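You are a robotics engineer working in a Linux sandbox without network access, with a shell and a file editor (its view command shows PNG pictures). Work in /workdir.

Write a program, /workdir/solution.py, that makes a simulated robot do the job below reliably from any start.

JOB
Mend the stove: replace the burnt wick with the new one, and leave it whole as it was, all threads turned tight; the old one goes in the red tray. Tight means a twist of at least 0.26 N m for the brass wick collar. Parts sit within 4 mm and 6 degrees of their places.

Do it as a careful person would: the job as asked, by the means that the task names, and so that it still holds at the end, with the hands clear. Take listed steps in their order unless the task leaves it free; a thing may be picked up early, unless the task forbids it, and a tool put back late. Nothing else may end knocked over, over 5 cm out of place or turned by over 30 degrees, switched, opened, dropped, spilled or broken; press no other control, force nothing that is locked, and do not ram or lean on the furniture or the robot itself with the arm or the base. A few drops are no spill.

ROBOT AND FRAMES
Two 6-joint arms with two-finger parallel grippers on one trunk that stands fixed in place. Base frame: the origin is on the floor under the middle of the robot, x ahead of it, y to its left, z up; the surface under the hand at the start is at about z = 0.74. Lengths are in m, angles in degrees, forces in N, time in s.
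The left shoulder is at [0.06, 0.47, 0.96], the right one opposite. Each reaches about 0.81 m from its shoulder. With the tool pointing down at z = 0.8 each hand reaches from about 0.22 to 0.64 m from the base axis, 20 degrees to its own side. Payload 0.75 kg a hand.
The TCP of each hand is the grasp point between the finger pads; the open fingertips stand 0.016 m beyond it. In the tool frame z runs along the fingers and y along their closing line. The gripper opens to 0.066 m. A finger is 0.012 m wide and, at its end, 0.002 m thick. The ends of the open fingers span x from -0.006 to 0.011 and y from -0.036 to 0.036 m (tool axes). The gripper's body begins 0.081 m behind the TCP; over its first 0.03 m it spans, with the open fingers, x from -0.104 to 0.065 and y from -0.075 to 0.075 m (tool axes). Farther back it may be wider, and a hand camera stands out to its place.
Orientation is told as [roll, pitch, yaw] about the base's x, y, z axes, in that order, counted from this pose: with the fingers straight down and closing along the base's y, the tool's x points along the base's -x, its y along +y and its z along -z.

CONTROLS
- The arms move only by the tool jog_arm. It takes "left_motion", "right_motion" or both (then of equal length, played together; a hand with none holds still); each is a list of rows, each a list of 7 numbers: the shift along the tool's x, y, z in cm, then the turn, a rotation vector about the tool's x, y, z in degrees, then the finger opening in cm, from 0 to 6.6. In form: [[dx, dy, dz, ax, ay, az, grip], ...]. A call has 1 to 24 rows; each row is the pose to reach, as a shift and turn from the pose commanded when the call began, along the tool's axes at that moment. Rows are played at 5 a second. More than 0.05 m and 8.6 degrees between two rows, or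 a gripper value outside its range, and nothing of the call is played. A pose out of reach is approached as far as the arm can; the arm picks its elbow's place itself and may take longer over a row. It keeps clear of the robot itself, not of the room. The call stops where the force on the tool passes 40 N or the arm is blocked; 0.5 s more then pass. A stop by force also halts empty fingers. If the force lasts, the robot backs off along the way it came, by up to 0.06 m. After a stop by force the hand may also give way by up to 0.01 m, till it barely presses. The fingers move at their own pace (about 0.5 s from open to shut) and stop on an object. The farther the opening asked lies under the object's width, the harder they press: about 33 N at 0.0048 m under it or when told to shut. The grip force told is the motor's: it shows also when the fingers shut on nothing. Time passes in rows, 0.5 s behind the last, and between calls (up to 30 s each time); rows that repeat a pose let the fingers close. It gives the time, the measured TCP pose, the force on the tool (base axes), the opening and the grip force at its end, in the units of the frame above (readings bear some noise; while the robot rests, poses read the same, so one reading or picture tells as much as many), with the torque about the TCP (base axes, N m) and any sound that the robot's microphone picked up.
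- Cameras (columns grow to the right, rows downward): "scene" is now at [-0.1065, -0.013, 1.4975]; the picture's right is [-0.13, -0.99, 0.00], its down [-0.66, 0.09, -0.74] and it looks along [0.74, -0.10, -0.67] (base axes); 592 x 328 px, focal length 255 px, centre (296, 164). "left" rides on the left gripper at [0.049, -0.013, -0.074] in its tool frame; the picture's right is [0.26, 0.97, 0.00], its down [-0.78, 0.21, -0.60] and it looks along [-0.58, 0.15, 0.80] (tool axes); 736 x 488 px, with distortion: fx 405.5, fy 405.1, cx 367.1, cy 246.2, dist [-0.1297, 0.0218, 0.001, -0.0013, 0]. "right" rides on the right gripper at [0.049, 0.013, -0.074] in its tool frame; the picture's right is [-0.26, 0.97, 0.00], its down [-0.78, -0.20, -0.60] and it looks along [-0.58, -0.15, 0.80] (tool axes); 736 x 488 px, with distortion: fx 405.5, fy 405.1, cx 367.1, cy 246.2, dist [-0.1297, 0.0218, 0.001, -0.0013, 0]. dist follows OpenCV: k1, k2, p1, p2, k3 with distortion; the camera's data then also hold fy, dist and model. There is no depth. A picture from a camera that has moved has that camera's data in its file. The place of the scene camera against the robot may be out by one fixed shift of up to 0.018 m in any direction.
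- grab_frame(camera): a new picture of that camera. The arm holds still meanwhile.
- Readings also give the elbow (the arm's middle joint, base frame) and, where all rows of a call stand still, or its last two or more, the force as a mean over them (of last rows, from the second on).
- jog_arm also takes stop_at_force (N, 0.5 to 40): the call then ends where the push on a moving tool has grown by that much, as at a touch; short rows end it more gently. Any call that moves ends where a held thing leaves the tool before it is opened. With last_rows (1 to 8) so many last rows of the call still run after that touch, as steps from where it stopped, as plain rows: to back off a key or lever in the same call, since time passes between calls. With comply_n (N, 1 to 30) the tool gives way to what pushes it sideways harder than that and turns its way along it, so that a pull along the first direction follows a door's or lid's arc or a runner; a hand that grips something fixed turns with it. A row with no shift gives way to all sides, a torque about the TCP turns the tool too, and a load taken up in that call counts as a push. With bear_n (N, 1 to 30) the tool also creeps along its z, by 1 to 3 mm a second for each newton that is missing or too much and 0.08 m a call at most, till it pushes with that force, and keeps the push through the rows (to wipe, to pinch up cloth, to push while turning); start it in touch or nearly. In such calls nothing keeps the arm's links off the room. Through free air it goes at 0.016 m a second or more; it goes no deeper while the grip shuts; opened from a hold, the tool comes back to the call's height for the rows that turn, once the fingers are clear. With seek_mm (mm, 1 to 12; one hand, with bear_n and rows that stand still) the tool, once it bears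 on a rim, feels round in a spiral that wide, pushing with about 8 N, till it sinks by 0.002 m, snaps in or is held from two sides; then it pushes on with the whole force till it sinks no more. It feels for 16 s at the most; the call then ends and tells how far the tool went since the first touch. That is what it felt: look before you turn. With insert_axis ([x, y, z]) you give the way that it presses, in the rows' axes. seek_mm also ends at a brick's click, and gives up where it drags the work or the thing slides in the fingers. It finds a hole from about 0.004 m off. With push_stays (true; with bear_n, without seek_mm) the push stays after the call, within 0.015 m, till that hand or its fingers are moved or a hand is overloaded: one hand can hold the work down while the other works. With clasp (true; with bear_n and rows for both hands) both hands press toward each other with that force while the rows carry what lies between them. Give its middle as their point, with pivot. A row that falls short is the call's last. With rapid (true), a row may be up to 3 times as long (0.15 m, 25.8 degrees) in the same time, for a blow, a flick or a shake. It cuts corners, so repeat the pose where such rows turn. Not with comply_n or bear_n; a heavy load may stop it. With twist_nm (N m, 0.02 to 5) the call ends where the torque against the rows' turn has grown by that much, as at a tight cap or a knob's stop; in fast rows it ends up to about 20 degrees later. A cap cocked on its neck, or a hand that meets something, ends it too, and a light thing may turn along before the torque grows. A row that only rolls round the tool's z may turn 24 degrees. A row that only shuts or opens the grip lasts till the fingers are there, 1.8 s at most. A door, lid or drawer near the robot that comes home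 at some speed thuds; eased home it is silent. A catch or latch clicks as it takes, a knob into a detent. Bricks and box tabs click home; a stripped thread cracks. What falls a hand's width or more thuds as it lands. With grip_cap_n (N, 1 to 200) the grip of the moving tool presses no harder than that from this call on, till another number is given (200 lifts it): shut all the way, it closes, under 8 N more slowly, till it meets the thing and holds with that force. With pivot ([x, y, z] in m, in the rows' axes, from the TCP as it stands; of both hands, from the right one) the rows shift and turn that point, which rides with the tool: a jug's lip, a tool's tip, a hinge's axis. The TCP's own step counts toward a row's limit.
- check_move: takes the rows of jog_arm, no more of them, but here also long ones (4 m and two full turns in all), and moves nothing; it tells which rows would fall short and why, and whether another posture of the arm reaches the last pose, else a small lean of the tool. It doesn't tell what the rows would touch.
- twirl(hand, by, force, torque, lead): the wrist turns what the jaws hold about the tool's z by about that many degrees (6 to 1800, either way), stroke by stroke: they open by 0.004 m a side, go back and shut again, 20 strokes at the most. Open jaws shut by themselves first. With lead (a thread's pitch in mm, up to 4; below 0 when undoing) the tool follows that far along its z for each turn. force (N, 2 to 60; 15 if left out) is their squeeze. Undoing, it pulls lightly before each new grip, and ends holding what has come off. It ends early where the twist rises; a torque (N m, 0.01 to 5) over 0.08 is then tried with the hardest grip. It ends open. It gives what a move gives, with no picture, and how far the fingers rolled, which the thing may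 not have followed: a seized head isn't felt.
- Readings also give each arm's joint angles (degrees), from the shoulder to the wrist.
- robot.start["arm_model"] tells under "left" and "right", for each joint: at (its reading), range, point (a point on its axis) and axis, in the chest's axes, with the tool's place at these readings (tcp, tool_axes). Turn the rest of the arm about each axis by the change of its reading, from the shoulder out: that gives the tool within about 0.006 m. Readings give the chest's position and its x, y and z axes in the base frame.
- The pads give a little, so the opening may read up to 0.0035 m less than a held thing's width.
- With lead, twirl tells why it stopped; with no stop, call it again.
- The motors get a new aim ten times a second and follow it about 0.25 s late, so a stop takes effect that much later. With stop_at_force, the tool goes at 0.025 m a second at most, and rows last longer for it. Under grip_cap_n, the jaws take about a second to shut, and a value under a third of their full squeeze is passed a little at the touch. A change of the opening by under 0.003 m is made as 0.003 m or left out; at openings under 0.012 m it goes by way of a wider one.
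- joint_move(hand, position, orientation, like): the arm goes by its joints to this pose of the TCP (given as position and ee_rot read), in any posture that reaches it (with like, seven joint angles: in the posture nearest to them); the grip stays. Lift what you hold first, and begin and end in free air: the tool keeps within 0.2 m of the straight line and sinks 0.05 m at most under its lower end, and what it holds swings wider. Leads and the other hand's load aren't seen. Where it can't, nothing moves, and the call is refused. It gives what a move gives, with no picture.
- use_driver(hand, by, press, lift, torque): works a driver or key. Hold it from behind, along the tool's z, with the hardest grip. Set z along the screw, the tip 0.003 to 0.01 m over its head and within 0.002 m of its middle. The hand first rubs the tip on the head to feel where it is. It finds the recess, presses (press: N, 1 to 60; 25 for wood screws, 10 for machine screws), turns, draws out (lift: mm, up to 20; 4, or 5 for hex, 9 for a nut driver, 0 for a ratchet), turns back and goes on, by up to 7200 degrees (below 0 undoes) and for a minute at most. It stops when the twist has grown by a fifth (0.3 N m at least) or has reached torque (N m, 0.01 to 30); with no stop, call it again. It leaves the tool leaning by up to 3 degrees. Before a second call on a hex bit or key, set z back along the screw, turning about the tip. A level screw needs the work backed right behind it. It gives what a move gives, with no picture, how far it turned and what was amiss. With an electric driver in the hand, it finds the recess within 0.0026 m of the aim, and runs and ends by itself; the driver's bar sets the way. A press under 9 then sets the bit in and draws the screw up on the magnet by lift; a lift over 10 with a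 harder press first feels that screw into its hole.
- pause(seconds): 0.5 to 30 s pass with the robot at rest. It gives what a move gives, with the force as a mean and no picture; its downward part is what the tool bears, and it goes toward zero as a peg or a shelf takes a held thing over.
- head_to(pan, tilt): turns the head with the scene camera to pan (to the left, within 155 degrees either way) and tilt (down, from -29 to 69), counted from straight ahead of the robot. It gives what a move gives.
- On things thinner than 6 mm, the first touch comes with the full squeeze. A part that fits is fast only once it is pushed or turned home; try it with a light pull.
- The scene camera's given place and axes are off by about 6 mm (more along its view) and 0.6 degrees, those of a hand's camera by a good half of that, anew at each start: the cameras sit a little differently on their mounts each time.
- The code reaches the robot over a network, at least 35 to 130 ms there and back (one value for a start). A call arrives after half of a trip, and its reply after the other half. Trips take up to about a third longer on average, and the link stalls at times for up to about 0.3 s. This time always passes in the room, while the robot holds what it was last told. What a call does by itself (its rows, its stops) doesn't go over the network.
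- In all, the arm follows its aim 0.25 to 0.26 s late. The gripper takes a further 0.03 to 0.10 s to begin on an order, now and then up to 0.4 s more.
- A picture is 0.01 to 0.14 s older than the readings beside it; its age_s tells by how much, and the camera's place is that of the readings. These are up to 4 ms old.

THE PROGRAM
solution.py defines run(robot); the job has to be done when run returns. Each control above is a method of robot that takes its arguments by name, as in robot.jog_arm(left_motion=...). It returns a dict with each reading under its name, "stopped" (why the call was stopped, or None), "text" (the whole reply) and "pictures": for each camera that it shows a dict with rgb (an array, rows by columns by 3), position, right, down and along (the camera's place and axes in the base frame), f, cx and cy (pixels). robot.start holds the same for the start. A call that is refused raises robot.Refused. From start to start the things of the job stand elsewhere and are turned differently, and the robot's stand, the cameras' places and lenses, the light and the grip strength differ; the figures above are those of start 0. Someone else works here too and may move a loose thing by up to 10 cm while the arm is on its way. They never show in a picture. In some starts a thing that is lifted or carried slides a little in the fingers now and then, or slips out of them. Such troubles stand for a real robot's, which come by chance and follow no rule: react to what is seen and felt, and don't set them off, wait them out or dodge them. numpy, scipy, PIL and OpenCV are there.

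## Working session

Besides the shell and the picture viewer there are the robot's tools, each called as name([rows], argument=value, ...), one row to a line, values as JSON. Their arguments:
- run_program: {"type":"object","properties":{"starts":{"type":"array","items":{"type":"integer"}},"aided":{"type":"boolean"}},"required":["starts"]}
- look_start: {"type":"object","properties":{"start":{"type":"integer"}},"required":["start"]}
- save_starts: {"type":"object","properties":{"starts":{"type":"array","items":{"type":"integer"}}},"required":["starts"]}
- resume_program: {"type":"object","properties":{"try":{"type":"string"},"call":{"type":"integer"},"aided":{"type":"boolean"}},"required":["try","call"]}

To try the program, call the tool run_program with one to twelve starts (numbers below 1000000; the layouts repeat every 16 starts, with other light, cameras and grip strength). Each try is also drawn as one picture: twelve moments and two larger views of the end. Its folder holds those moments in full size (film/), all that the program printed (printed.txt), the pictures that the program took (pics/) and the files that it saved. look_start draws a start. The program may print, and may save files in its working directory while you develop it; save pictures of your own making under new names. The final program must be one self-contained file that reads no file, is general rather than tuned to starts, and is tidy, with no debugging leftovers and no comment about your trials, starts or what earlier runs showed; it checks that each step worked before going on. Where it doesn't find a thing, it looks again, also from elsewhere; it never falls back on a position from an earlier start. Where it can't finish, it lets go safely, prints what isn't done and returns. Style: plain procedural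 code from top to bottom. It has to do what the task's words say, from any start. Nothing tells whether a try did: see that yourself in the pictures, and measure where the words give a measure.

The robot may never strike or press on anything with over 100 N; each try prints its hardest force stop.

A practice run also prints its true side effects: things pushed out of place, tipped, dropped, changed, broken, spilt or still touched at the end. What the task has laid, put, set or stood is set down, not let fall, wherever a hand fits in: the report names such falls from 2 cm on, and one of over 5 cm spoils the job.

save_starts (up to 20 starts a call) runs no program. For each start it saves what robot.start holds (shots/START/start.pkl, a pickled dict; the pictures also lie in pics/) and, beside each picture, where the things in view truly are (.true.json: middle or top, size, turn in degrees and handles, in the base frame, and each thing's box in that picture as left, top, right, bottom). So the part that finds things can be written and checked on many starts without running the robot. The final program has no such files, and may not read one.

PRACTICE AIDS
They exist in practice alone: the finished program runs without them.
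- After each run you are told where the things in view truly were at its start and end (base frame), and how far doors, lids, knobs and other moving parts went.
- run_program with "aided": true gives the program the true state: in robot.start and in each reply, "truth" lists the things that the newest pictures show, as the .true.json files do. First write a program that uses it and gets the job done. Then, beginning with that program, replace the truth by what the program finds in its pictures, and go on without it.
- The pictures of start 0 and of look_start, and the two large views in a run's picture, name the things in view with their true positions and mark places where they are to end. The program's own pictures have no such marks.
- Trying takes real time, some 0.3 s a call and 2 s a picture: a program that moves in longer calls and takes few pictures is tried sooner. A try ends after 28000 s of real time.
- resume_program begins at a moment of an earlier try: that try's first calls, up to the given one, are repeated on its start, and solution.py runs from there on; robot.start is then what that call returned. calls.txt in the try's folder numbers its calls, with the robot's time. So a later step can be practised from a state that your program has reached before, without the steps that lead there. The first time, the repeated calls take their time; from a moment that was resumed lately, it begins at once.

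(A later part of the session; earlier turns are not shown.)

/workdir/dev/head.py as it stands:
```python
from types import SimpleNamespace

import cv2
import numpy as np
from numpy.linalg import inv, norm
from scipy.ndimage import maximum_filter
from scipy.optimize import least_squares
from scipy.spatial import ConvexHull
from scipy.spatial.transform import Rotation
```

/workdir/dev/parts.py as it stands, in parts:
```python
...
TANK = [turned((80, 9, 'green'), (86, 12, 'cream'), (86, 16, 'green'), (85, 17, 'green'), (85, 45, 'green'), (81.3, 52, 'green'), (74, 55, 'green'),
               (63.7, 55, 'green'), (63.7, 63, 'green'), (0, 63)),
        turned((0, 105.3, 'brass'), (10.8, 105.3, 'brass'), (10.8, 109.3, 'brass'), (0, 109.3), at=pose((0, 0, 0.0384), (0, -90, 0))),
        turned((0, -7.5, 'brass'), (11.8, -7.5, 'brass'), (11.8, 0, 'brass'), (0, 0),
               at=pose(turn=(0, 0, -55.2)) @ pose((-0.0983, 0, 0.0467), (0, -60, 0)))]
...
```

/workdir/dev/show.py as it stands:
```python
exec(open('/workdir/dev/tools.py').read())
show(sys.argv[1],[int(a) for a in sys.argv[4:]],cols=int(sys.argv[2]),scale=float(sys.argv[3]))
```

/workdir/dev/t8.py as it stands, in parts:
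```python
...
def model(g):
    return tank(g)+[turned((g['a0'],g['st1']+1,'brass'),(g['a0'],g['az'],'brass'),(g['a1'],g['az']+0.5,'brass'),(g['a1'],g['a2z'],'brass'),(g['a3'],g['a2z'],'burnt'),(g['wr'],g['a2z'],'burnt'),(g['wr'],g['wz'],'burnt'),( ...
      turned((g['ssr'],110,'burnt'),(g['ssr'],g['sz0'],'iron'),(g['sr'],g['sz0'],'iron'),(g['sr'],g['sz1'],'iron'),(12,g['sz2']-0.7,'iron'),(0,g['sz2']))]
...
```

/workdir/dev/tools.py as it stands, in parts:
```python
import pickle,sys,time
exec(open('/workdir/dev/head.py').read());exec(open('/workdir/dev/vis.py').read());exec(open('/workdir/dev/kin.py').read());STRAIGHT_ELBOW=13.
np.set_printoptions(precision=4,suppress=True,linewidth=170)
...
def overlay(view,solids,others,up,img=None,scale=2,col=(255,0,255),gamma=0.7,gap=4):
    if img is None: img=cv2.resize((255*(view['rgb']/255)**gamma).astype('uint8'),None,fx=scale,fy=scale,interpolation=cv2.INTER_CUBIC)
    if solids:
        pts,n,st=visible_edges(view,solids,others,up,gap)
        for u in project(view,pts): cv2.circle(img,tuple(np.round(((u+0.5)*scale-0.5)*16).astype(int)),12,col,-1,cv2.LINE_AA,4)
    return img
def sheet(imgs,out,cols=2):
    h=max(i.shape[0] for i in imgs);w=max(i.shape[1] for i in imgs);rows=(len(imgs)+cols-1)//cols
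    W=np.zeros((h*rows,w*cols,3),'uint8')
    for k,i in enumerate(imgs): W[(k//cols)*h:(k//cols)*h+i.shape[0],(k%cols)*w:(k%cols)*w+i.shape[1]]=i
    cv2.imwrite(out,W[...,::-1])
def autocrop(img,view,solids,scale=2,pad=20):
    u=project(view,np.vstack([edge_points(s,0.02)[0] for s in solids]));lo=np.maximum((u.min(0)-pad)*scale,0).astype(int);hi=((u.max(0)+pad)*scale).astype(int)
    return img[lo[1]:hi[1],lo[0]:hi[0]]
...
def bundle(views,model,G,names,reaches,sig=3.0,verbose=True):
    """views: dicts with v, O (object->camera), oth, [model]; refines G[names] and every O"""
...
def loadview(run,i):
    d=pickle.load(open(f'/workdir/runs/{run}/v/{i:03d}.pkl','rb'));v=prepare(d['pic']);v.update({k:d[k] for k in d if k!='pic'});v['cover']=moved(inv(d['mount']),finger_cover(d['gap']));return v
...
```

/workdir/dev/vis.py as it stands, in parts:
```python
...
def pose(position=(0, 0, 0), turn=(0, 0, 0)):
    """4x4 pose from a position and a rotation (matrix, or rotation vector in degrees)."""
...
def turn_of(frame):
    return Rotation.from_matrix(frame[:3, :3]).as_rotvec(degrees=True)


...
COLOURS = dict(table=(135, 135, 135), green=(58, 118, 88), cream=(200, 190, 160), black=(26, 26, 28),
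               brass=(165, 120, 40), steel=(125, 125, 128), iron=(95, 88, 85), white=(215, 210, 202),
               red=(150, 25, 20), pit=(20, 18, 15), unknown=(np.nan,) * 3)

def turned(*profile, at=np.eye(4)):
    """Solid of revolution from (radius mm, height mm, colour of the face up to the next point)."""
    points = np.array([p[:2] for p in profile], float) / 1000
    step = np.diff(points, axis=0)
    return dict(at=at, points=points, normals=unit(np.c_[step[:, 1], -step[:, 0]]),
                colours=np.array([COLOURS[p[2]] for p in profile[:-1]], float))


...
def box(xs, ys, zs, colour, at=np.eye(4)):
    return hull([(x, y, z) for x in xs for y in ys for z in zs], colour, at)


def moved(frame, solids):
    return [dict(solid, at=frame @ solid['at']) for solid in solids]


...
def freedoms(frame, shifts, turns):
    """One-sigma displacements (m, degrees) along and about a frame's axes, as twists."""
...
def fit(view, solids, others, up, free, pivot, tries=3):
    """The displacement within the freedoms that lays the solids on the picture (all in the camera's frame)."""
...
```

```bash
cd /workdir && cut -c1-150 runs/016_start0/dbg.txt | sed 's/size \[[^]]*\]//; s/truth //; s/paraffin stove //'
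```

```text
355.2 [0.552, 0.1503, 0.8576]
back call 230 t 357.4 [551.5 152.2 857.4] [  0.3   0.2 -30. ] err [-0.7  1.5 -0.4] [0.2 0.3 1.2] F [-4.6  5.1  0.1] gap 0.0466 trim [0. 0. 0. 0. 0. 0.
undo call 231 t 359.8 [553.2 151.3 858.2] [ -0.3   0.3 128.7] err [1.1 0.7 0.4] [-0.2 -0.2 -0.1] F [-0.6  2.4  0. ] gap 0.0466 trim [0. 0. 0. 0. 0. 0.
pull call 232 t 362.4 [552.4 149.5 877.1] [  0.    0.2 126.9] err [-0.8 -1.9 -1.1] [-0.2 -0.1  0.3] F [-1.9  1.6 -0.7] gap 0.0466 trim [0. 0. 0. 0. 0.
  look 1 right  call 233 t 362.4
   brass wick collar [0.553, 0.153, 0.855]  yaw 98.0 tilt 0 [0.829, 0.881]
   burnt wick [0.553, 0.153, 0.838]  yaw -94.0 tilt 0 [0.815, 0.861]
   tank [0.542, 0.157, 0.799]  yaw -94.0 tilt 0 [0.74, 0.858]
pull call 235 t 368.3 [550.2 148.8 911.2] [ -0.2  -3.3 -33.3] err [-2.9 -2.5 -5. ] [0.2 0.7 0.1] F [-1.9  0.9 -1.3] gap 0.0466 trim [0. 0. 0. 0. 0. 0.
  look 2 left collar call 236 t 368.3
  look 3 right  call 237 t 368.3
   brass wick collar [0.553, 0.15, 0.889]  yaw -62.0 tilt 3 [0.861, 0.917]
   burnt wick [0.553, 0.154, 0.838]  yaw -174.0 tilt 0 [0.815, 0.861]
   tank [0.542, 0.157, 0.799]  yaw -94.0 tilt 0 [0.74, 0.858]
over call 238 t 373.6 [308.7 317.7 800.9] [ -0.2   0.4 -31.6] err [-4.  -3.7 -2.3] [ 0.   0.4 -0.1] F [ 0.7  0.4 -2. ] gap 0.0466 trim [0. 0. 0. 0. 0.
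  look 4 left over table call 239 t 373.6
   brass wick collar [0.312, 0.319, 0.778]  yaw -61.0 tilt 3 [0.75, 0.806]
down call 240 t 376.0 [311.8 316.  788. ] [ -0.2  -0.4 -31.7] err [-0.9 -5.4 -0.2] [-0.4 -0.3 -0.3] F [ 1.5 -1.1  0.9] gap 0.0463 trim [0. 0. 0. 0. 0.
  look 5 left parked call 243 t 379.9
   brass wick collar [0.314, 0.317, 0.765]  yaw -62.0 tilt 0 [0.74, 0.791]
  look 6 right wick call 245 t 382.3
  look 7 left wick call 247 t 385.9
   new wick [0.382, 0.047, 0.763]  yaw -6.0 tilt 0 [0.74, 0.786]
   brass wick collar [0.314, 0.317, 0.765]  yaw -62.0 tilt 0 [0.74, 0.791]
   burnt wick [0.554, 0.154, 0.838]  yaw -175.0 tilt 0 [0.815, 0.861]
   tank [0.542, 0.157, 0.799]  yaw -94.0 tilt 0 [0.74, 0.858]
  look 8 left wick call 249 t 388.7
   new wick [0.382, 0.047, 0.763]  yaw -6.0 tilt 0 [0.74, 0.786]
   brass wick collar [0.314, 0.317, 0.765]  yaw -62.0 tilt 0 [0.74, 0.791]
   burnt wick [0.554, 0.154, 0.838]  yaw -175.0 tilt 0 [0.815, 0.861]
   tank [0.542, 0.157, 0.799]  yaw -94.0 tilt 0 [0.74, 0.858]
  look 9 left wick call 251 t 391.6
   new wick [0.382, 0.047, 0.763]  yaw -6.0 tilt 0 [0.74, 0.786]
   brass wick collar [0.314, 0.317, 0.765]  yaw -62.0 tilt 0 [0.74, 0.791]
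   burnt wick [0.554, 0.154, 0.838]  yaw -175.0 tilt 0 [0.815, 0.861]
   tank [0.542, 0.157, 0.799]  yaw -94.0 tilt 0 [0.74, 0.858]
stove 0.5488124669503054 142.1424289401291 [552.4 152.6 740.8] [-0.   0.2 -3.6]
STATE wick call 251
above call 257 t 403.2 [554.7 150.3 891.9] [ -0.2 -10.  -33.3] err [-0.1 -0.7  0.6] [-0.2  0.1  0.1] F [ 1.5 -1.1 -0.3] gap 0.055 trim [-0.47  0.02 -0
at call 259 t 407.5 [554.4 150.8 856.2] [ -0.   -9.9 -33.4] err [-0.5 -0.1 -0.1] [ 0.   0.1 -0. ] F [-0.2  0.5  0.5] gap 0.055 trim [-0.47  0.04 -0.09
shut call 260 t 409.9 [554.1 151.5 856.1] [  0.   -9.7 -33.4] err [-0.8  0.5 -0.2] [ 0.2  0.2 -0. ] F [ 0.   0.4 -0.2] gap 0.0386 trim [-0.47  0.04 -0
lifted call 261 t 411.9 [552.9 152.7 856.4] [  0.   -9.2 -33.4] err [-1.9  1.7 -4.9] [0.4 0.6 0. ] F [-1.2  1.4 -2. ] gap 0.0386 trim [-0.47  0.04 -0.
  look 10 right  call 262 t 411.9
   burnt wick [0.553, 0.156, 0.838]  yaw -175.0 tilt 0 [0.815, 0.861]
   tank [0.542, 0.157, 0.799]  yaw -94.0 tilt 0 [0.74, 0.858]
lifted call 263 t 414.1 [553.2 152.5 865.9] [  0.   -9.4 -33.4] err [-1.7  1.5 -5.4] [0.3 0.5 0. ] F [ 2.6 -1.2  0.6] gap 0.0386 trim [-0.47  0.04 -0.
  look 11 right  call 264 t 414.1
   burnt wick [0.553, 0.155, 0.848]  yaw -175.0 tilt 0 [0.825, 0.871]
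   tank [0.542, 0.157, 0.799]  yaw -94.0 tilt 0 [0.74, 0.858]
lifted call 265 t 416.8 [553.3 152.6 882.4] [ -0.   -9.3 -33.3] err [-1.6  1.6 -3.9] [0.3 0.6 0.1] F [-0.2  1.  -0.6] gap 0.0386 trim [-0.47  0.04 -0.
  look 12 right  call 266 t 416.8
   burnt wick [0.553, 0.155, 0.864]  yaw -175.0 tilt 0 [0.841, 0.887]
   tank [0.542, 0.157, 0.799]  yaw -94.0 tilt 0 [0.74, 0.858]
lifted call 267 t 419.6 [552.7 153.6 907.2] [  0.1  -9.  -33.4] err [-2.2  2.6 -4.1] [0.7 0.8 0. ] F [-3.4  2.8 -1.2] gap 0.0386 trim [-0.47  0.04 -0.
  look 13 right  call 268 t 419.6
   burnt wick [0.552, 0.156, 0.889]  yaw -175.0 tilt 0 [0.866, 0.912]
   tank [0.542, 0.157, 0.799]  yaw -94.0 tilt 0 [0.74, 0.858]
  look 14 left wick held call 269 t 419.6
over call 270 t 424.8 [302.1 209.2 795.2] [ -0.1  -9.7 -46.9] err [ 0.1 -1.2 -1.1] [0.1 0.3 0.1] F [ 1.  -1.  -0.6] gap 0.0386 trim [-0.47  0.04 -0.09
  look 15 left over table call 271 t 424.8
   burnt wick [0.303, 0.213, 0.777]  yaw 171.0 tilt 0 [0.753, 0.8]
down call 272 t 427.2 [303.  208.2 781.8] [  0.  -10.2 -46.9] err [ 1.  -2.3  0.5] [-0.1 -0.1  0.1] F [ 0.9 -0.2  1.1] gap 0.0386 trim [-0.47  0.04 -0
  look 16 left parked call 275 t 431.3
   burnt wick [0.304, 0.212, 0.763]  yaw 171.0 tilt 0 [0.74, 0.786]
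  look 17 right tube call 277 t 433.8
  look 18 left tube call 279 t 436.9
   new wick [0.382, 0.047, 0.763]  yaw -6.0 tilt 0 [0.74, 0.786]
   brass wick collar [0.314, 0.317, 0.765]  yaw -62.0 tilt 0 [0.74, 0.791]
   burnt wick [0.304, 0.212, 0.763]  yaw 171.0 tilt 0 [0.74, 0.786]
   tank [0.542, 0.157, 0.799]  yaw -94.0 tilt 0 [0.74, 0.858]
  look 19 left tube call 281 t 439.8
   new wick [0.382, 0.047, 0.763]  yaw -6.0 tilt 0 [0.74, 0.786]
   brass wick collar [0.314, 0.317, 0.765]  yaw -62.0 tilt 0 [0.74, 0.791]
   burnt wick [0.304, 0.212, 0.763]  yaw 171.0 tilt 0 [0.74, 0.786]
   tank [0.542, 0.157, 0.799]  yaw -94.0 tilt 0 [0.74, 0.858]
  look 20 left tube call 283 t 442.6
   new wick [0.382, 0.047, 0.763]  yaw -6.0 tilt 0 [0.74, 0.786]
   brass wick collar [0.314, 0.317, 0.765]  yaw -62.0 tilt 0 [0.74, 0.791]
   burnt wick [0.304, 0.212, 0.763]  yaw 171.0 tilt 0 [0.74, 0.786]
   tank [0.542, 0.157, 0.799]  yaw -94.0 tilt 0 [0.74, 0.858]
STATE tube call 283
```

```bash
cd /workdir && python3 dev/show.py 016_start0 3 0.75 2 3 5 6 8 13 14 16 17 18 19 20
```

```text
(no output)
```

View /workdir/pics/m.png

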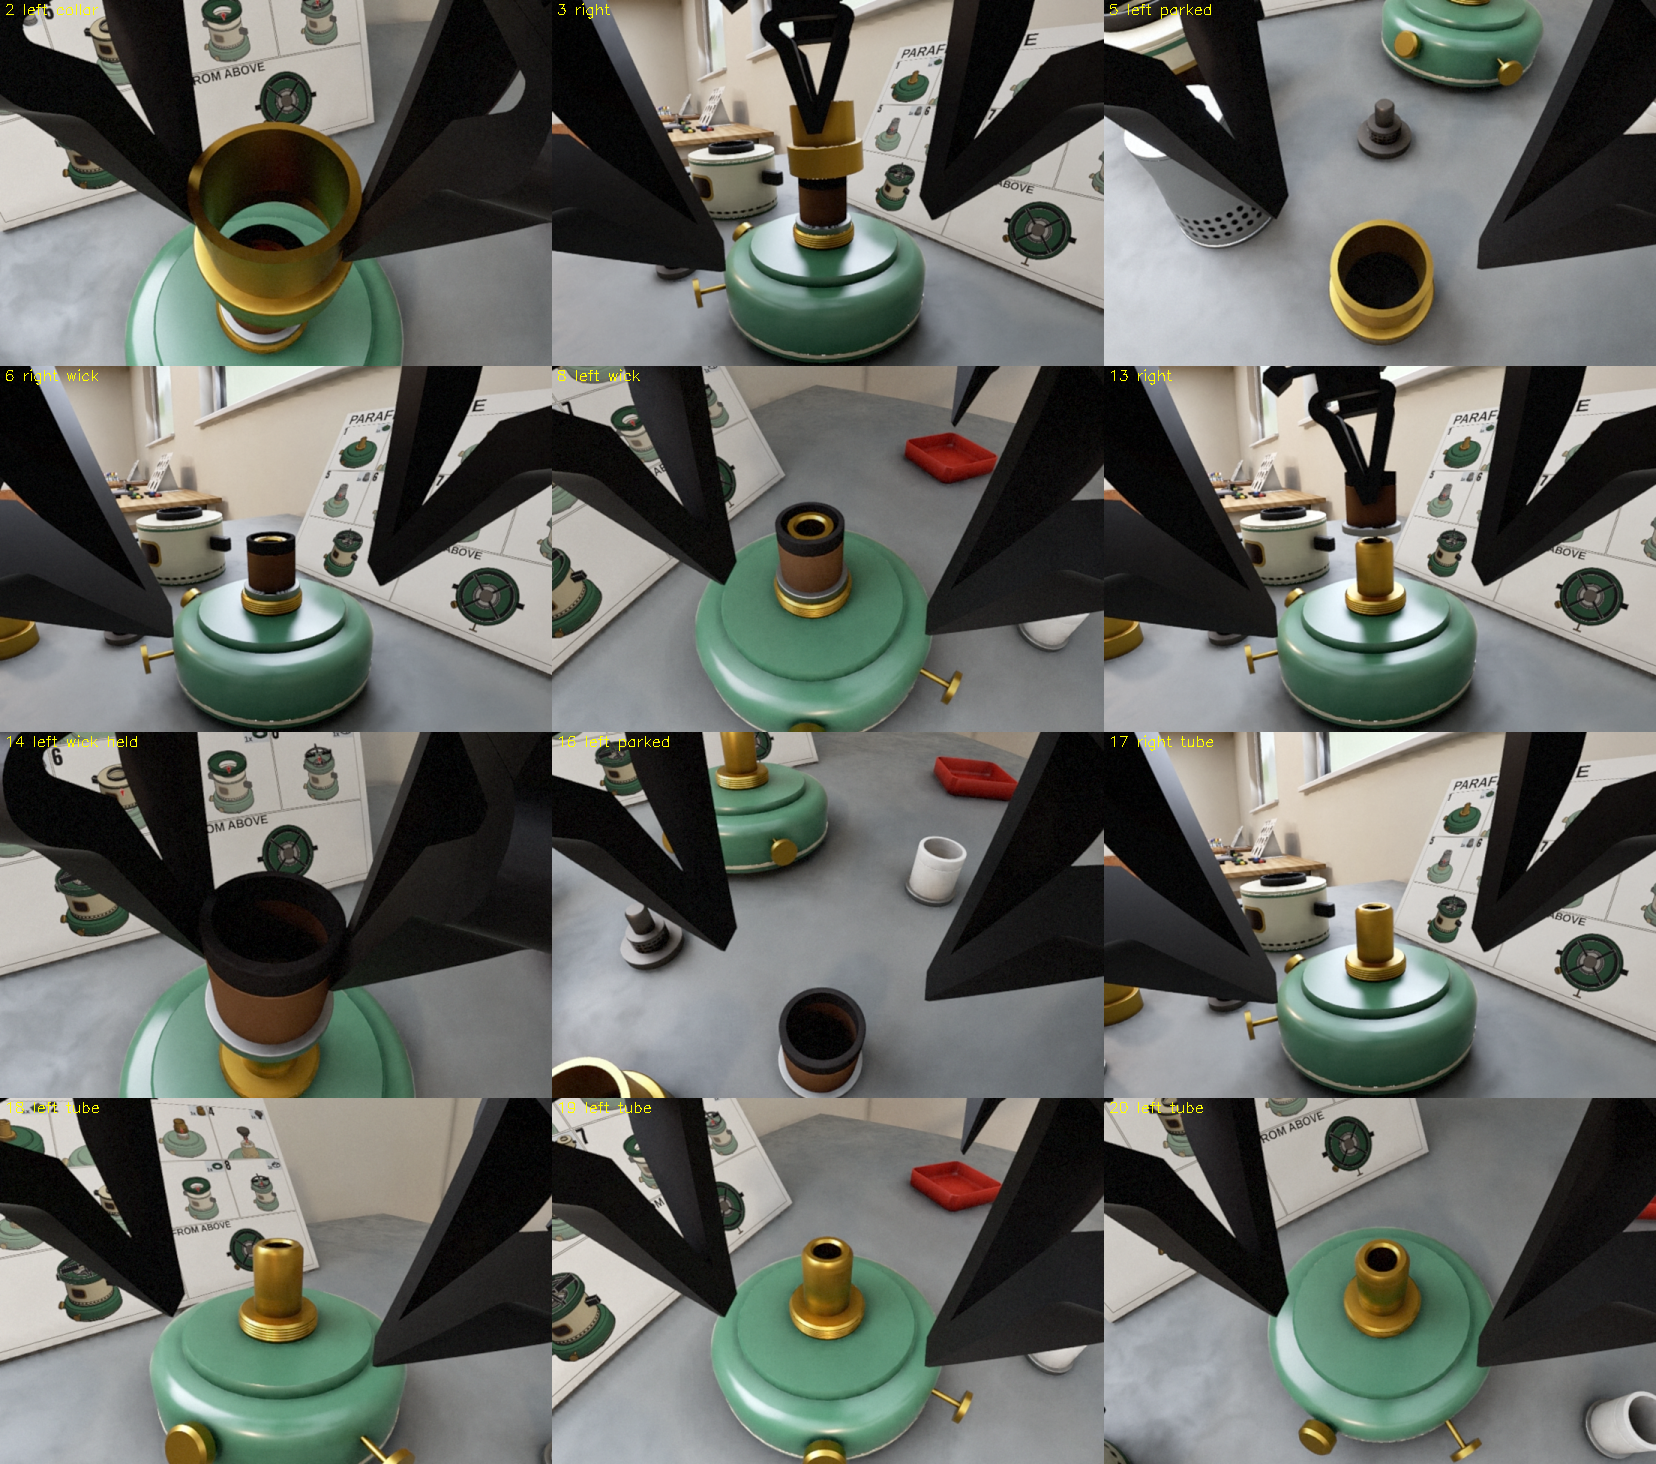

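```bash
cd /workdir && cat > dev/t9.py <<'EOF'
exec(open('dev/tools.py').read());exec(open('dev/parts.py').read())
COLOURS['brown']=(85,50,30)
G=dict(fr=25.,fz=75.,fc=1.5,ur=14.5,uz=118.,uc=2.,ui=9.,wf=23.5,wfz=79.,wr=19.8,wb=112.,wz=121.,wi=16.)
def foot(g): return [(g['fr'],63,'brass'),(g['fr'],g['fz']-g['fc'],'brass'),(g['fr']-g['fc'],g['fz'],'brass')]
def tube(g): return [turned(*foot(g),(g['ur'],g['fz'],'brass'),(g['ur'],g['uz']-g['uc'],'brass'),(g['ur']-g['uc'],g['uz'],'brass'),(g['ui']+1,g['uz'],'brass'),(g['ui'],g['uz']-1.5,'pit'),(g['ui'],90,'pit'),(0,90))]
def wick(g): return [turned((g['wf'],g['fz'],'steel'),(g['wf'],g['wfz'],'steel'),(g['wr'],g['wfz'],'brown'),(g['wr'],g['wb'],'black'),(g['wr'],g['wz'],'black'),(g['wi'],g['wz'],'black'),(g['wi'],g['fz']))]
m1=lambda g:TANK+tube(g)
m2=lambda g:TANK+tube(g)+wick(g)
views=[];st=pose([0.5524,0.1526,0.7408],(0,0,-3.6))
for i,m in [(6,m2),(7,m2),(8,m2),(9,m2),(17,m1),(18,m1),(19,m1),(20,m1)]:
    v=loadview('016_start0',i);O=inv(v['pose'])@st;oth=v['cover']
    r=fit(v,moved(O,m(G)),oth,O[:3,2],freedoms(np.eye(4),0.008,3),O[:3,3]);print(round(r['share'],2),end=' ');O=r['motion']@O
    views.append(dict(v=v,O=O,oth=oth,model=m))
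names=[k for k in G if k not in('uz',)]
bundle(views,None,G,names,[6,5,5,4,4,3,3,3,2,2]);print([round(float(w['share']),2) for w in views])
for w in views: T=w['v']['pose']@w['O'];print(T[:3,3]*1000,turn_of(T))
def crop(w):
    s=moved(w['O'],w['model'](G));im=overlay(w['v'],s,w['oth'],w['O'][:3,2],scale=3,gap=5)
    return autocrop(im,w['v'],s[3:],scale=3,pad=8)[::-1,::-1]
sheet([crop(w) for w in views],'pics/m.png',4)
EOF
python3 dev/t9.py
```

```text
0.53 0.57 0.63 0.56 0.52 0.54 0.56 0.56 6 0.551; 5 0.596; 5 0.61; 4 0.615; 4 0.62; 3 0.622; 3 0.624; 3 0.625; 2 0.62; 2 0.62; 
fr=25.4, fz=74.7, fc=1.5, ur=15.4, uc=2.7, ui=8.5, wf=23.6, wfz=80.9, wr=19.6, wb=111.2, wz=120.7, wi=15.4
[0.56, 0.65, 0.69, 0.65, 0.53, 0.63, 0.61, 0.65]
[550.0582 151.6485 729.9028] [-2.5003  0.526  -2.8884]
[551.5623 152.0384 741.3042] [ 0.1419  0.7416 -3.6114]
[552.4842 152.8003 741.2825] [ 0.2068  0.3127 -3.5446]
[552.2859 152.6492 740.9786] [ 0.0763  0.3293 -3.5959]
[550.0527 151.49   730.2419] [-2.6984  0.3331 -2.9592]
[551.8513 151.9995 740.7794] [ 0.202   0.6072 -3.5918]
[552.5379 152.2325 740.4758] [ 0.1347  0.2016 -3.5771]
[552.6382 152.2188 740.6379] [-0.1506  0.0352 -3.6734]
```

View /workdir/pics/m.png

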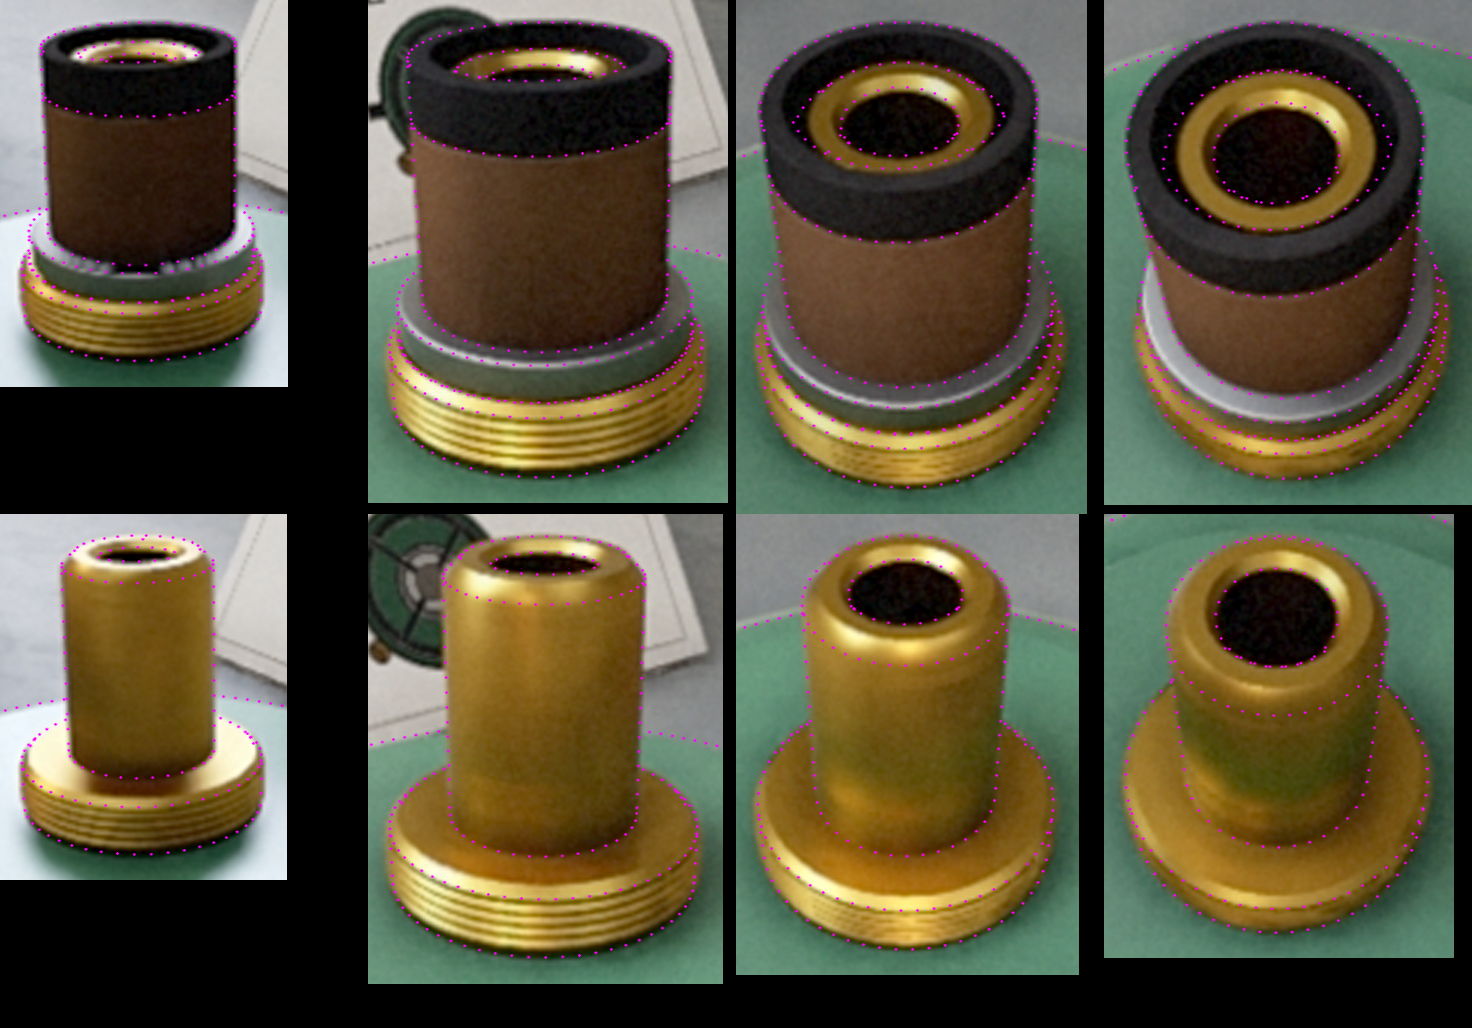

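```bash
cd /workdir && cat > dev/t10.py <<'EOF'
exec(open('dev/tools.py').read());exec(open('dev/parts.py').read())
COLOURS['brown']=(85,50,30)
def go(model,G,fixed,obs,reaches=[6,5,5,4,4,3,3,3,2,2],cols=4,scale=3):
    views=[]
    for run,i,T in obs:
        v=loadview(run,i);O=inv(v['pose'])@T;oth=v['cover'];upv=inv(v['pose'])[:3,2]
        r=fit(v,moved(O,model(G)),oth,upv,freedoms(O,0.006 if v['hand']=='left' else 0.012,1.5),O[:3,3]);print(round(r['share'],2),end=' ');O=r['motion']@O
        views.append(dict(v=v,O=O,oth=oth,up=upv))
    bundle(views,model,G,[k for k in G if k not in fixed],reaches);print([round(float(w['share']),2) for w in views])
    for w,o in zip(views,obs): T=w['v']['pose']@w['O'];print((T[:3,3]-o[2][:3,3])*1000,turn_of(T@inv(o[2])))
    def crop(w):
        s=moved(w['O'],model(G));im=overlay(w['v'],s,w['oth'],w['up'],scale=scale,gap=5)
        return autocrop(im,w['v'],s,scale=scale,pad=8)[::-1,::-1]
    return [crop(w) for w in views]
ims=[]
if sys.argv[1]=='a':
    G=dict(r0=7.5,z0=100.,z1=118.,r1=13.3,z2=131.,r2=22.5,z3=138.,z4=140.)
    sp=lambda g:[turned((0,g['z0'],'iron'),(g['r0'],g['z0'],'iron'),(g['r0'],g['z1'],'iron'),(g['r1'],g['z1'],'black'),(g['r1'],g['z2'],'iron'),(g['r2'],g['z2'],'iron'),(g['r2'],g['z3'],'iron'),(12,g['z4']-0.6,'iron'),(0,g['z4']))]
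    inv_=pose([0.435,0.277,0.88],(180,0,0))
    ims+=go(sp,G,('z4','r2','z3'),[('016_start0',5,inv_),('016_start0',16,inv_),('016_start0',4,inv_),('014_start0',2,pose([0.547,0.149,0.772]))])
    G=dict(r0=29.,z0=64.,z1=84.4,r1=24.,z2=115.,ri=21.)
    co=lambda g:[turned((g['r0'],g['z0'],'brass'),(g['r0'],g['z1'],'brass'),(g['r1'],g['z1']+0.5,'brass'),(g['r1'],g['z2'],'brass'),(g['ri'],g['z2'],'pit'),(g['ri'],85,'pit'),(0,85))]
    ims+=go(co,G,('r0','z0','z2'),[('016_start0',5,pose([0.314,0.317,0.676])),('016_start0',2,pose([0.550,0.150,0.799],(0,-3,0))),('016_start0',4,pose([0.312,0.317,0.689]))])
    G=dict(wf=23.6,wfz=81.,wr=19.7,wz=121.,wi=16.)
    COLOURS['shade']=(110,108,105)
    wk=lambda g:[turned((g['wf'],75,'steel'),(g['wf'],g['wfz'],'steel'),(g['wr'],g['wfz'],'white'),(g['wr'],g['wz'],'white'),(g['wi'],g['wz'],'shade'),(g['wi'],75))]
    w0=pose([0.382,0.046,0.665])
    ims+=go(wk,G,('wf','wz'),[('016_start0',16,w0),('009_start0',12,w0),('013_start0',19,w0),('009_start0',14,w0)])
    sheet(ims,'pics/m.png',4)
EOF
python3 dev/t10.py a
```

```text
0.8 0.73 0.79 0.56 6 0.723; 5 0.752; 5 0.757; 4 0.763; 4 0.765; 3 0.766; 3 0.761; 3 0.767; 2 0.759; 2 0.765; 
r0=7.4, z0=100.6?, z1=117.9, r1=13.4, z2=130.9
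[0.83, 0.74, 0.85, 0.64]
[ 0.3848 -1.6837  0.0546] [-0.1608 -0.1172 -0.0005]
[-0.2032 -0.4339  1.4985] [-0.7356 -0.1236  0.0041]
[-0.0666 -1.7194  0.8384] [-0.1205 -0.1249  0.0003]
[ 1.3464 -3.4978  0.6584] [-4.7214 -1.0144 -0.0685]
0.83 0.64 0.66 6 0.712; 5 0.814; 5 0.83; 4 0.83; 4 0.83; 3 0.83; 3 0.832; 3 0.832; 2 0.827; 2 0.829; 
z1=85.8, r1=24.2, ri=20.9
[0.94, 0.75, 0.8]
[-1.7898 -1.6925 -0.0742] [ 0.1901  0.4923 -0.0012]
[ 6.3282 -5.4324  1.3726] [-1.7978  0.6986 -0.0698]
[ 2.3034 -3.5235  0.776 ] [-2.0429 -2.2914  0.0126]
0.86 0.88 0.84 0.83 6 0.85; 5 0.896; 5 0.899; 4 0.899; 4 0.9; 3 0.899; 3 0.898; 3 0.898; 2 0.896; 2 0.896; 
wfz=79.9, wr=20.0, wi=16.4
[0.92, 0.9, 0.88, 0.89]
[ 0.3284 -3.4358  0.7337] [ 0.0211 -0.2316  0.0011]
[-0.2712 -2.3921 -0.6298] [ 0.1392 -0.2372 -0.0003]
[-1.4751 -2.457  -1.1415] [ 0.0878  0.0958 -0.0008]
[-1.1033 -3.091   0.4087] [ 0.0781 -0.0296  0.0002]
```

View /workdir/pics/m.png

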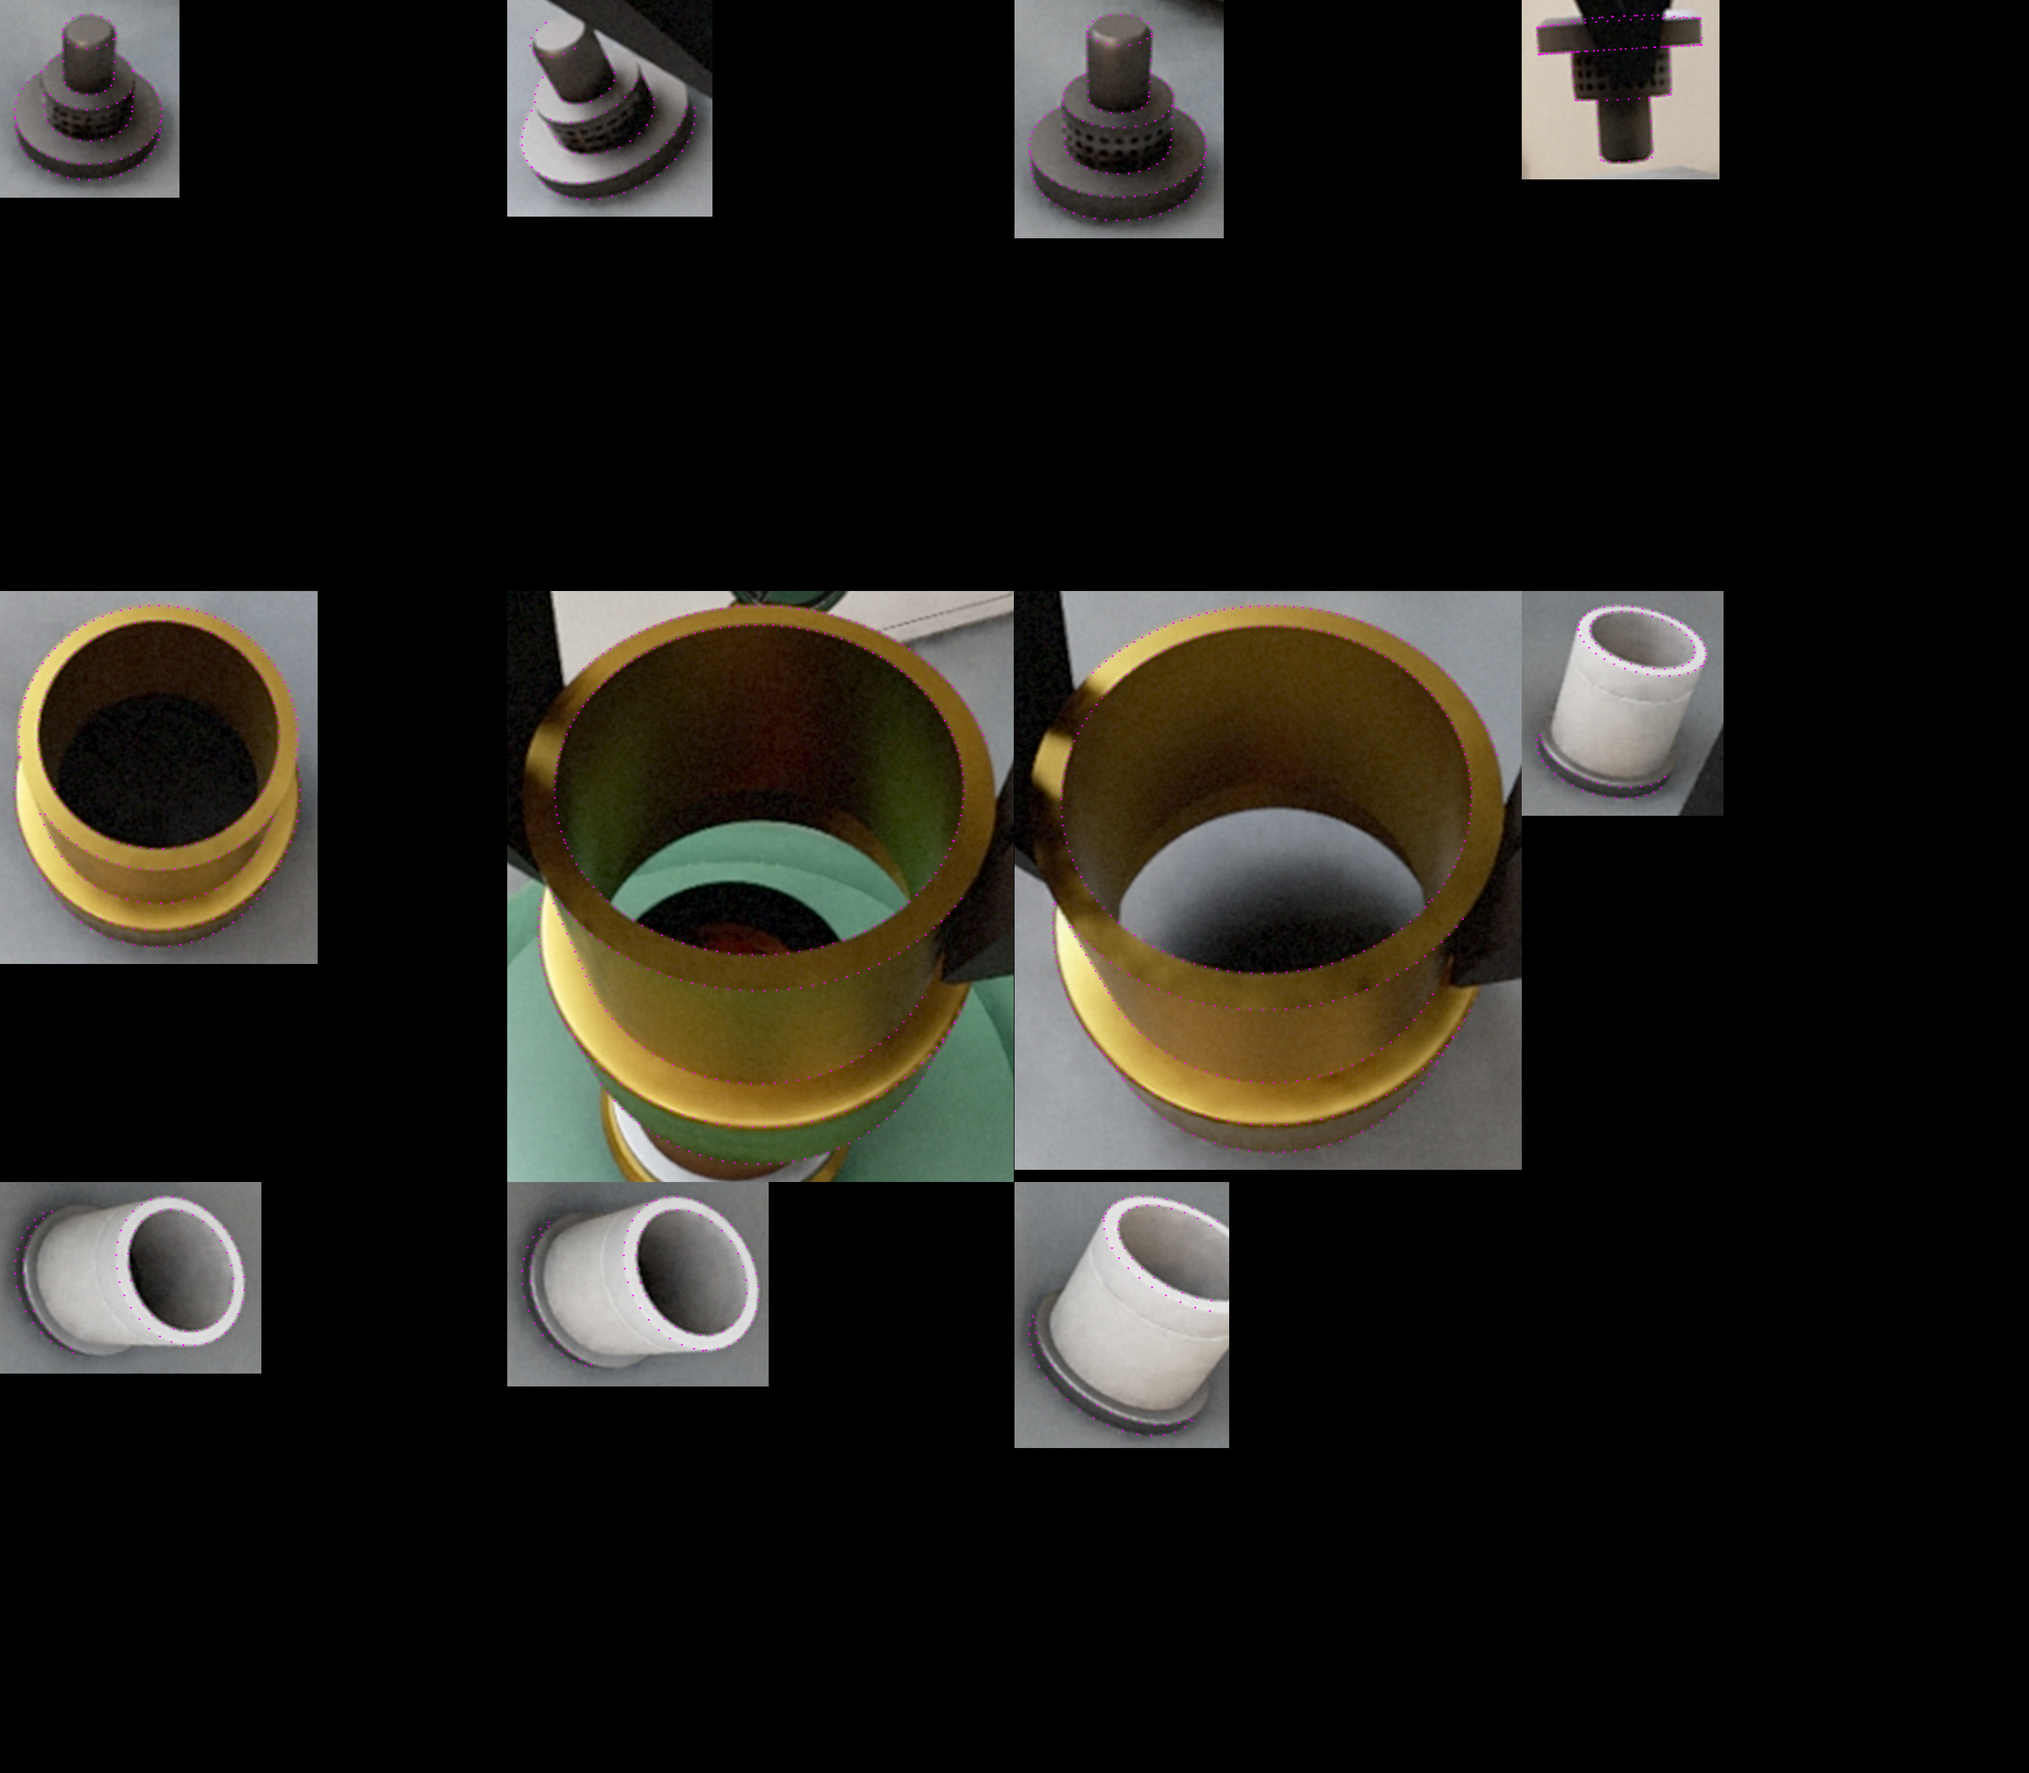

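```bash
cd /workdir && python3 - <<'EOF'
s=open('dev/parts.py').read()
a=s.index('COLLAR');b=s.index('CHIMNEY')
s=s[:a]+"""TUBE = [turned((25.4, 63, 'brass'), (25.4, 73.3, 'brass'), (24, 75, 'brass'), (15.3, 75, 'brass'), (15.3, 115.3, 'brass'),
               (12.7, 118, 'brass'), (10, 118, 'brass'), (8.4, 116.5, 'pit'), (8.4, 90, 'pit'), (0, 90))]
OLD_WICK = [turned((23.6, 75, 'steel'), (23.6, 80.3, 'steel'), (19.8, 80.3, 'brown'), (19.8, 111.3, 'black'), (19.8, 121, 'black'),
                   (16.3, 121, 'black'), (16.3, 75, 'steel'), (23.6, 75))]
NEW_WICK = [turned((23.6, 75, 'iron'), (23.6, 80.3, 'steel'), (19.9, 80.3, 'white'), (19.9, 121, 'white'),
                   (16.3, 121, 'steel'), (16.3, 75, 'steel'), (23.6, 75))]
COLLAR = [turned((29, 64, 'brass'), (29, 85, 'brass'), (24.2, 85.8, 'brass'), (24.2, 115, 'brass'), (20.9, 115, 'brown'),
                 (20.9, 82, 'brown'), (26, 82, 'brown'), (26, 64, 'brass'), (29, 64))]
SPREADER = [turned((0, 100.3, 'iron'), (7.4, 100.3, 'iron'), (7.4, 118, 'iron'), (13.4, 118, 'black'), (13.4, 131, 'iron'),
                   (22.5, 131, 'iron'), (22.5, 138, 'iron'), (12, 139.4, 'iron'), (0, 140))]
CONE = [turned((40, 63, 'steel'), (29, 120, 'steel'), (29.1, 145.3, 'steel'), (17.8, 145.3, 'pit'), (17.8, 143, 'pit'),
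               (27, 143, 'pit'), (27, 120, 'pit'), (38, 63, 'steel'), (40, 63))]
"""+s[b:]
open('dev/parts.py','w').write(s)
s=open('dev/vis.py').read().replace("red=(150, 25, 20),","red=(150, 25, 20), brown=(85, 50, 30),");open('dev/vis.py','w').write(s)
EOF
cat >> dev/t10.py <<'EOF'
if sys.argv[1]=='b':
    G=dict(r=69.1,z0=56.,z1=60.6,z2=141.5,z3=145.4,z4=152.,r4=68.,no=37.,ni=32.5,nz=163.,hw=6.6,hr=101.7,h0=107.,h1=126.7,r3=69.1,z35=150.)
    ch=lambda g:[turned((g['r'],g['z0'],'green'),(g['r'],g['z1'],'cream'),(g['r'],g['z2'],'green'),(g['r'],g['z3'],'cream'),(g['r'],g['z35'],'cream'),(g['r4'],g['z4'],'cream'),(g['no'],g['z4'],'black'),(g['no'],g['nz'],'black'),(g['ni'],g['nz'],'black'),(g['ni'],150,'unknown'),(0,150))]+[box((-g['hw'],g['hw']),(s*66,s*g['hr']),(g['h0'],g['h1']),'black') for s in(1,-1)]
    s0=pose([0.5495,0.148,0.7405]);s1=pose([0.548,0.448,0.684],(0,0,30))
    ims+=go(ch,G,('r','z4','r3'),[('013_start0',3,s0),('013_start0',4,s0),('013_start0',10,s1),('009_start0',3,s0),('013_start0',5,pose([0.548,0.150,0.764])),('013_start0',18,s1)],scale=1.5)
    sheet(ims,'pics/m.png',3)
EOF
python3 dev/t10.py b
```

```text
0.69 0.83 0.76 0.71 0.65 0.86 6 0.757; 5 0.84; 5 0.849; 4 0.846; 4 0.848; 3 0.857; 3 0.867; 3 0.873; 2 0.871; 2 0.871; 
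z0=56.3?, z1=61.4?, z2=141.6, z3=146.2, r4=69.1, no=37.0, ni=37.0, nz=162.3, hw=6.8, hr=101.1, h0=107.4?, h1=126.7?, z35=152.0
[0.83, 0.88, 0.96, 0.83, 0.86, 0.86]
[0.1431 1.5816 0.4646] [ 0.0526  0.0385 -0.0092]
[ -2.5914  -4.4148 -16.3044] [-2.4435  0.085   0.8131]
[ 1.2166  0.0186 -0.3675] [-0.0228 -0.297  -0.6691]
[-0.921   1.5789 -0.3664] [0.0488 0.1986 0.0277]
[-2.5144 -1.3337  1.0202] [-0.2045  1.144  -0.0458]
[ -4.4748  -1.8859 -23.3825] [-1.9461 -0.1484  0.2801]
```

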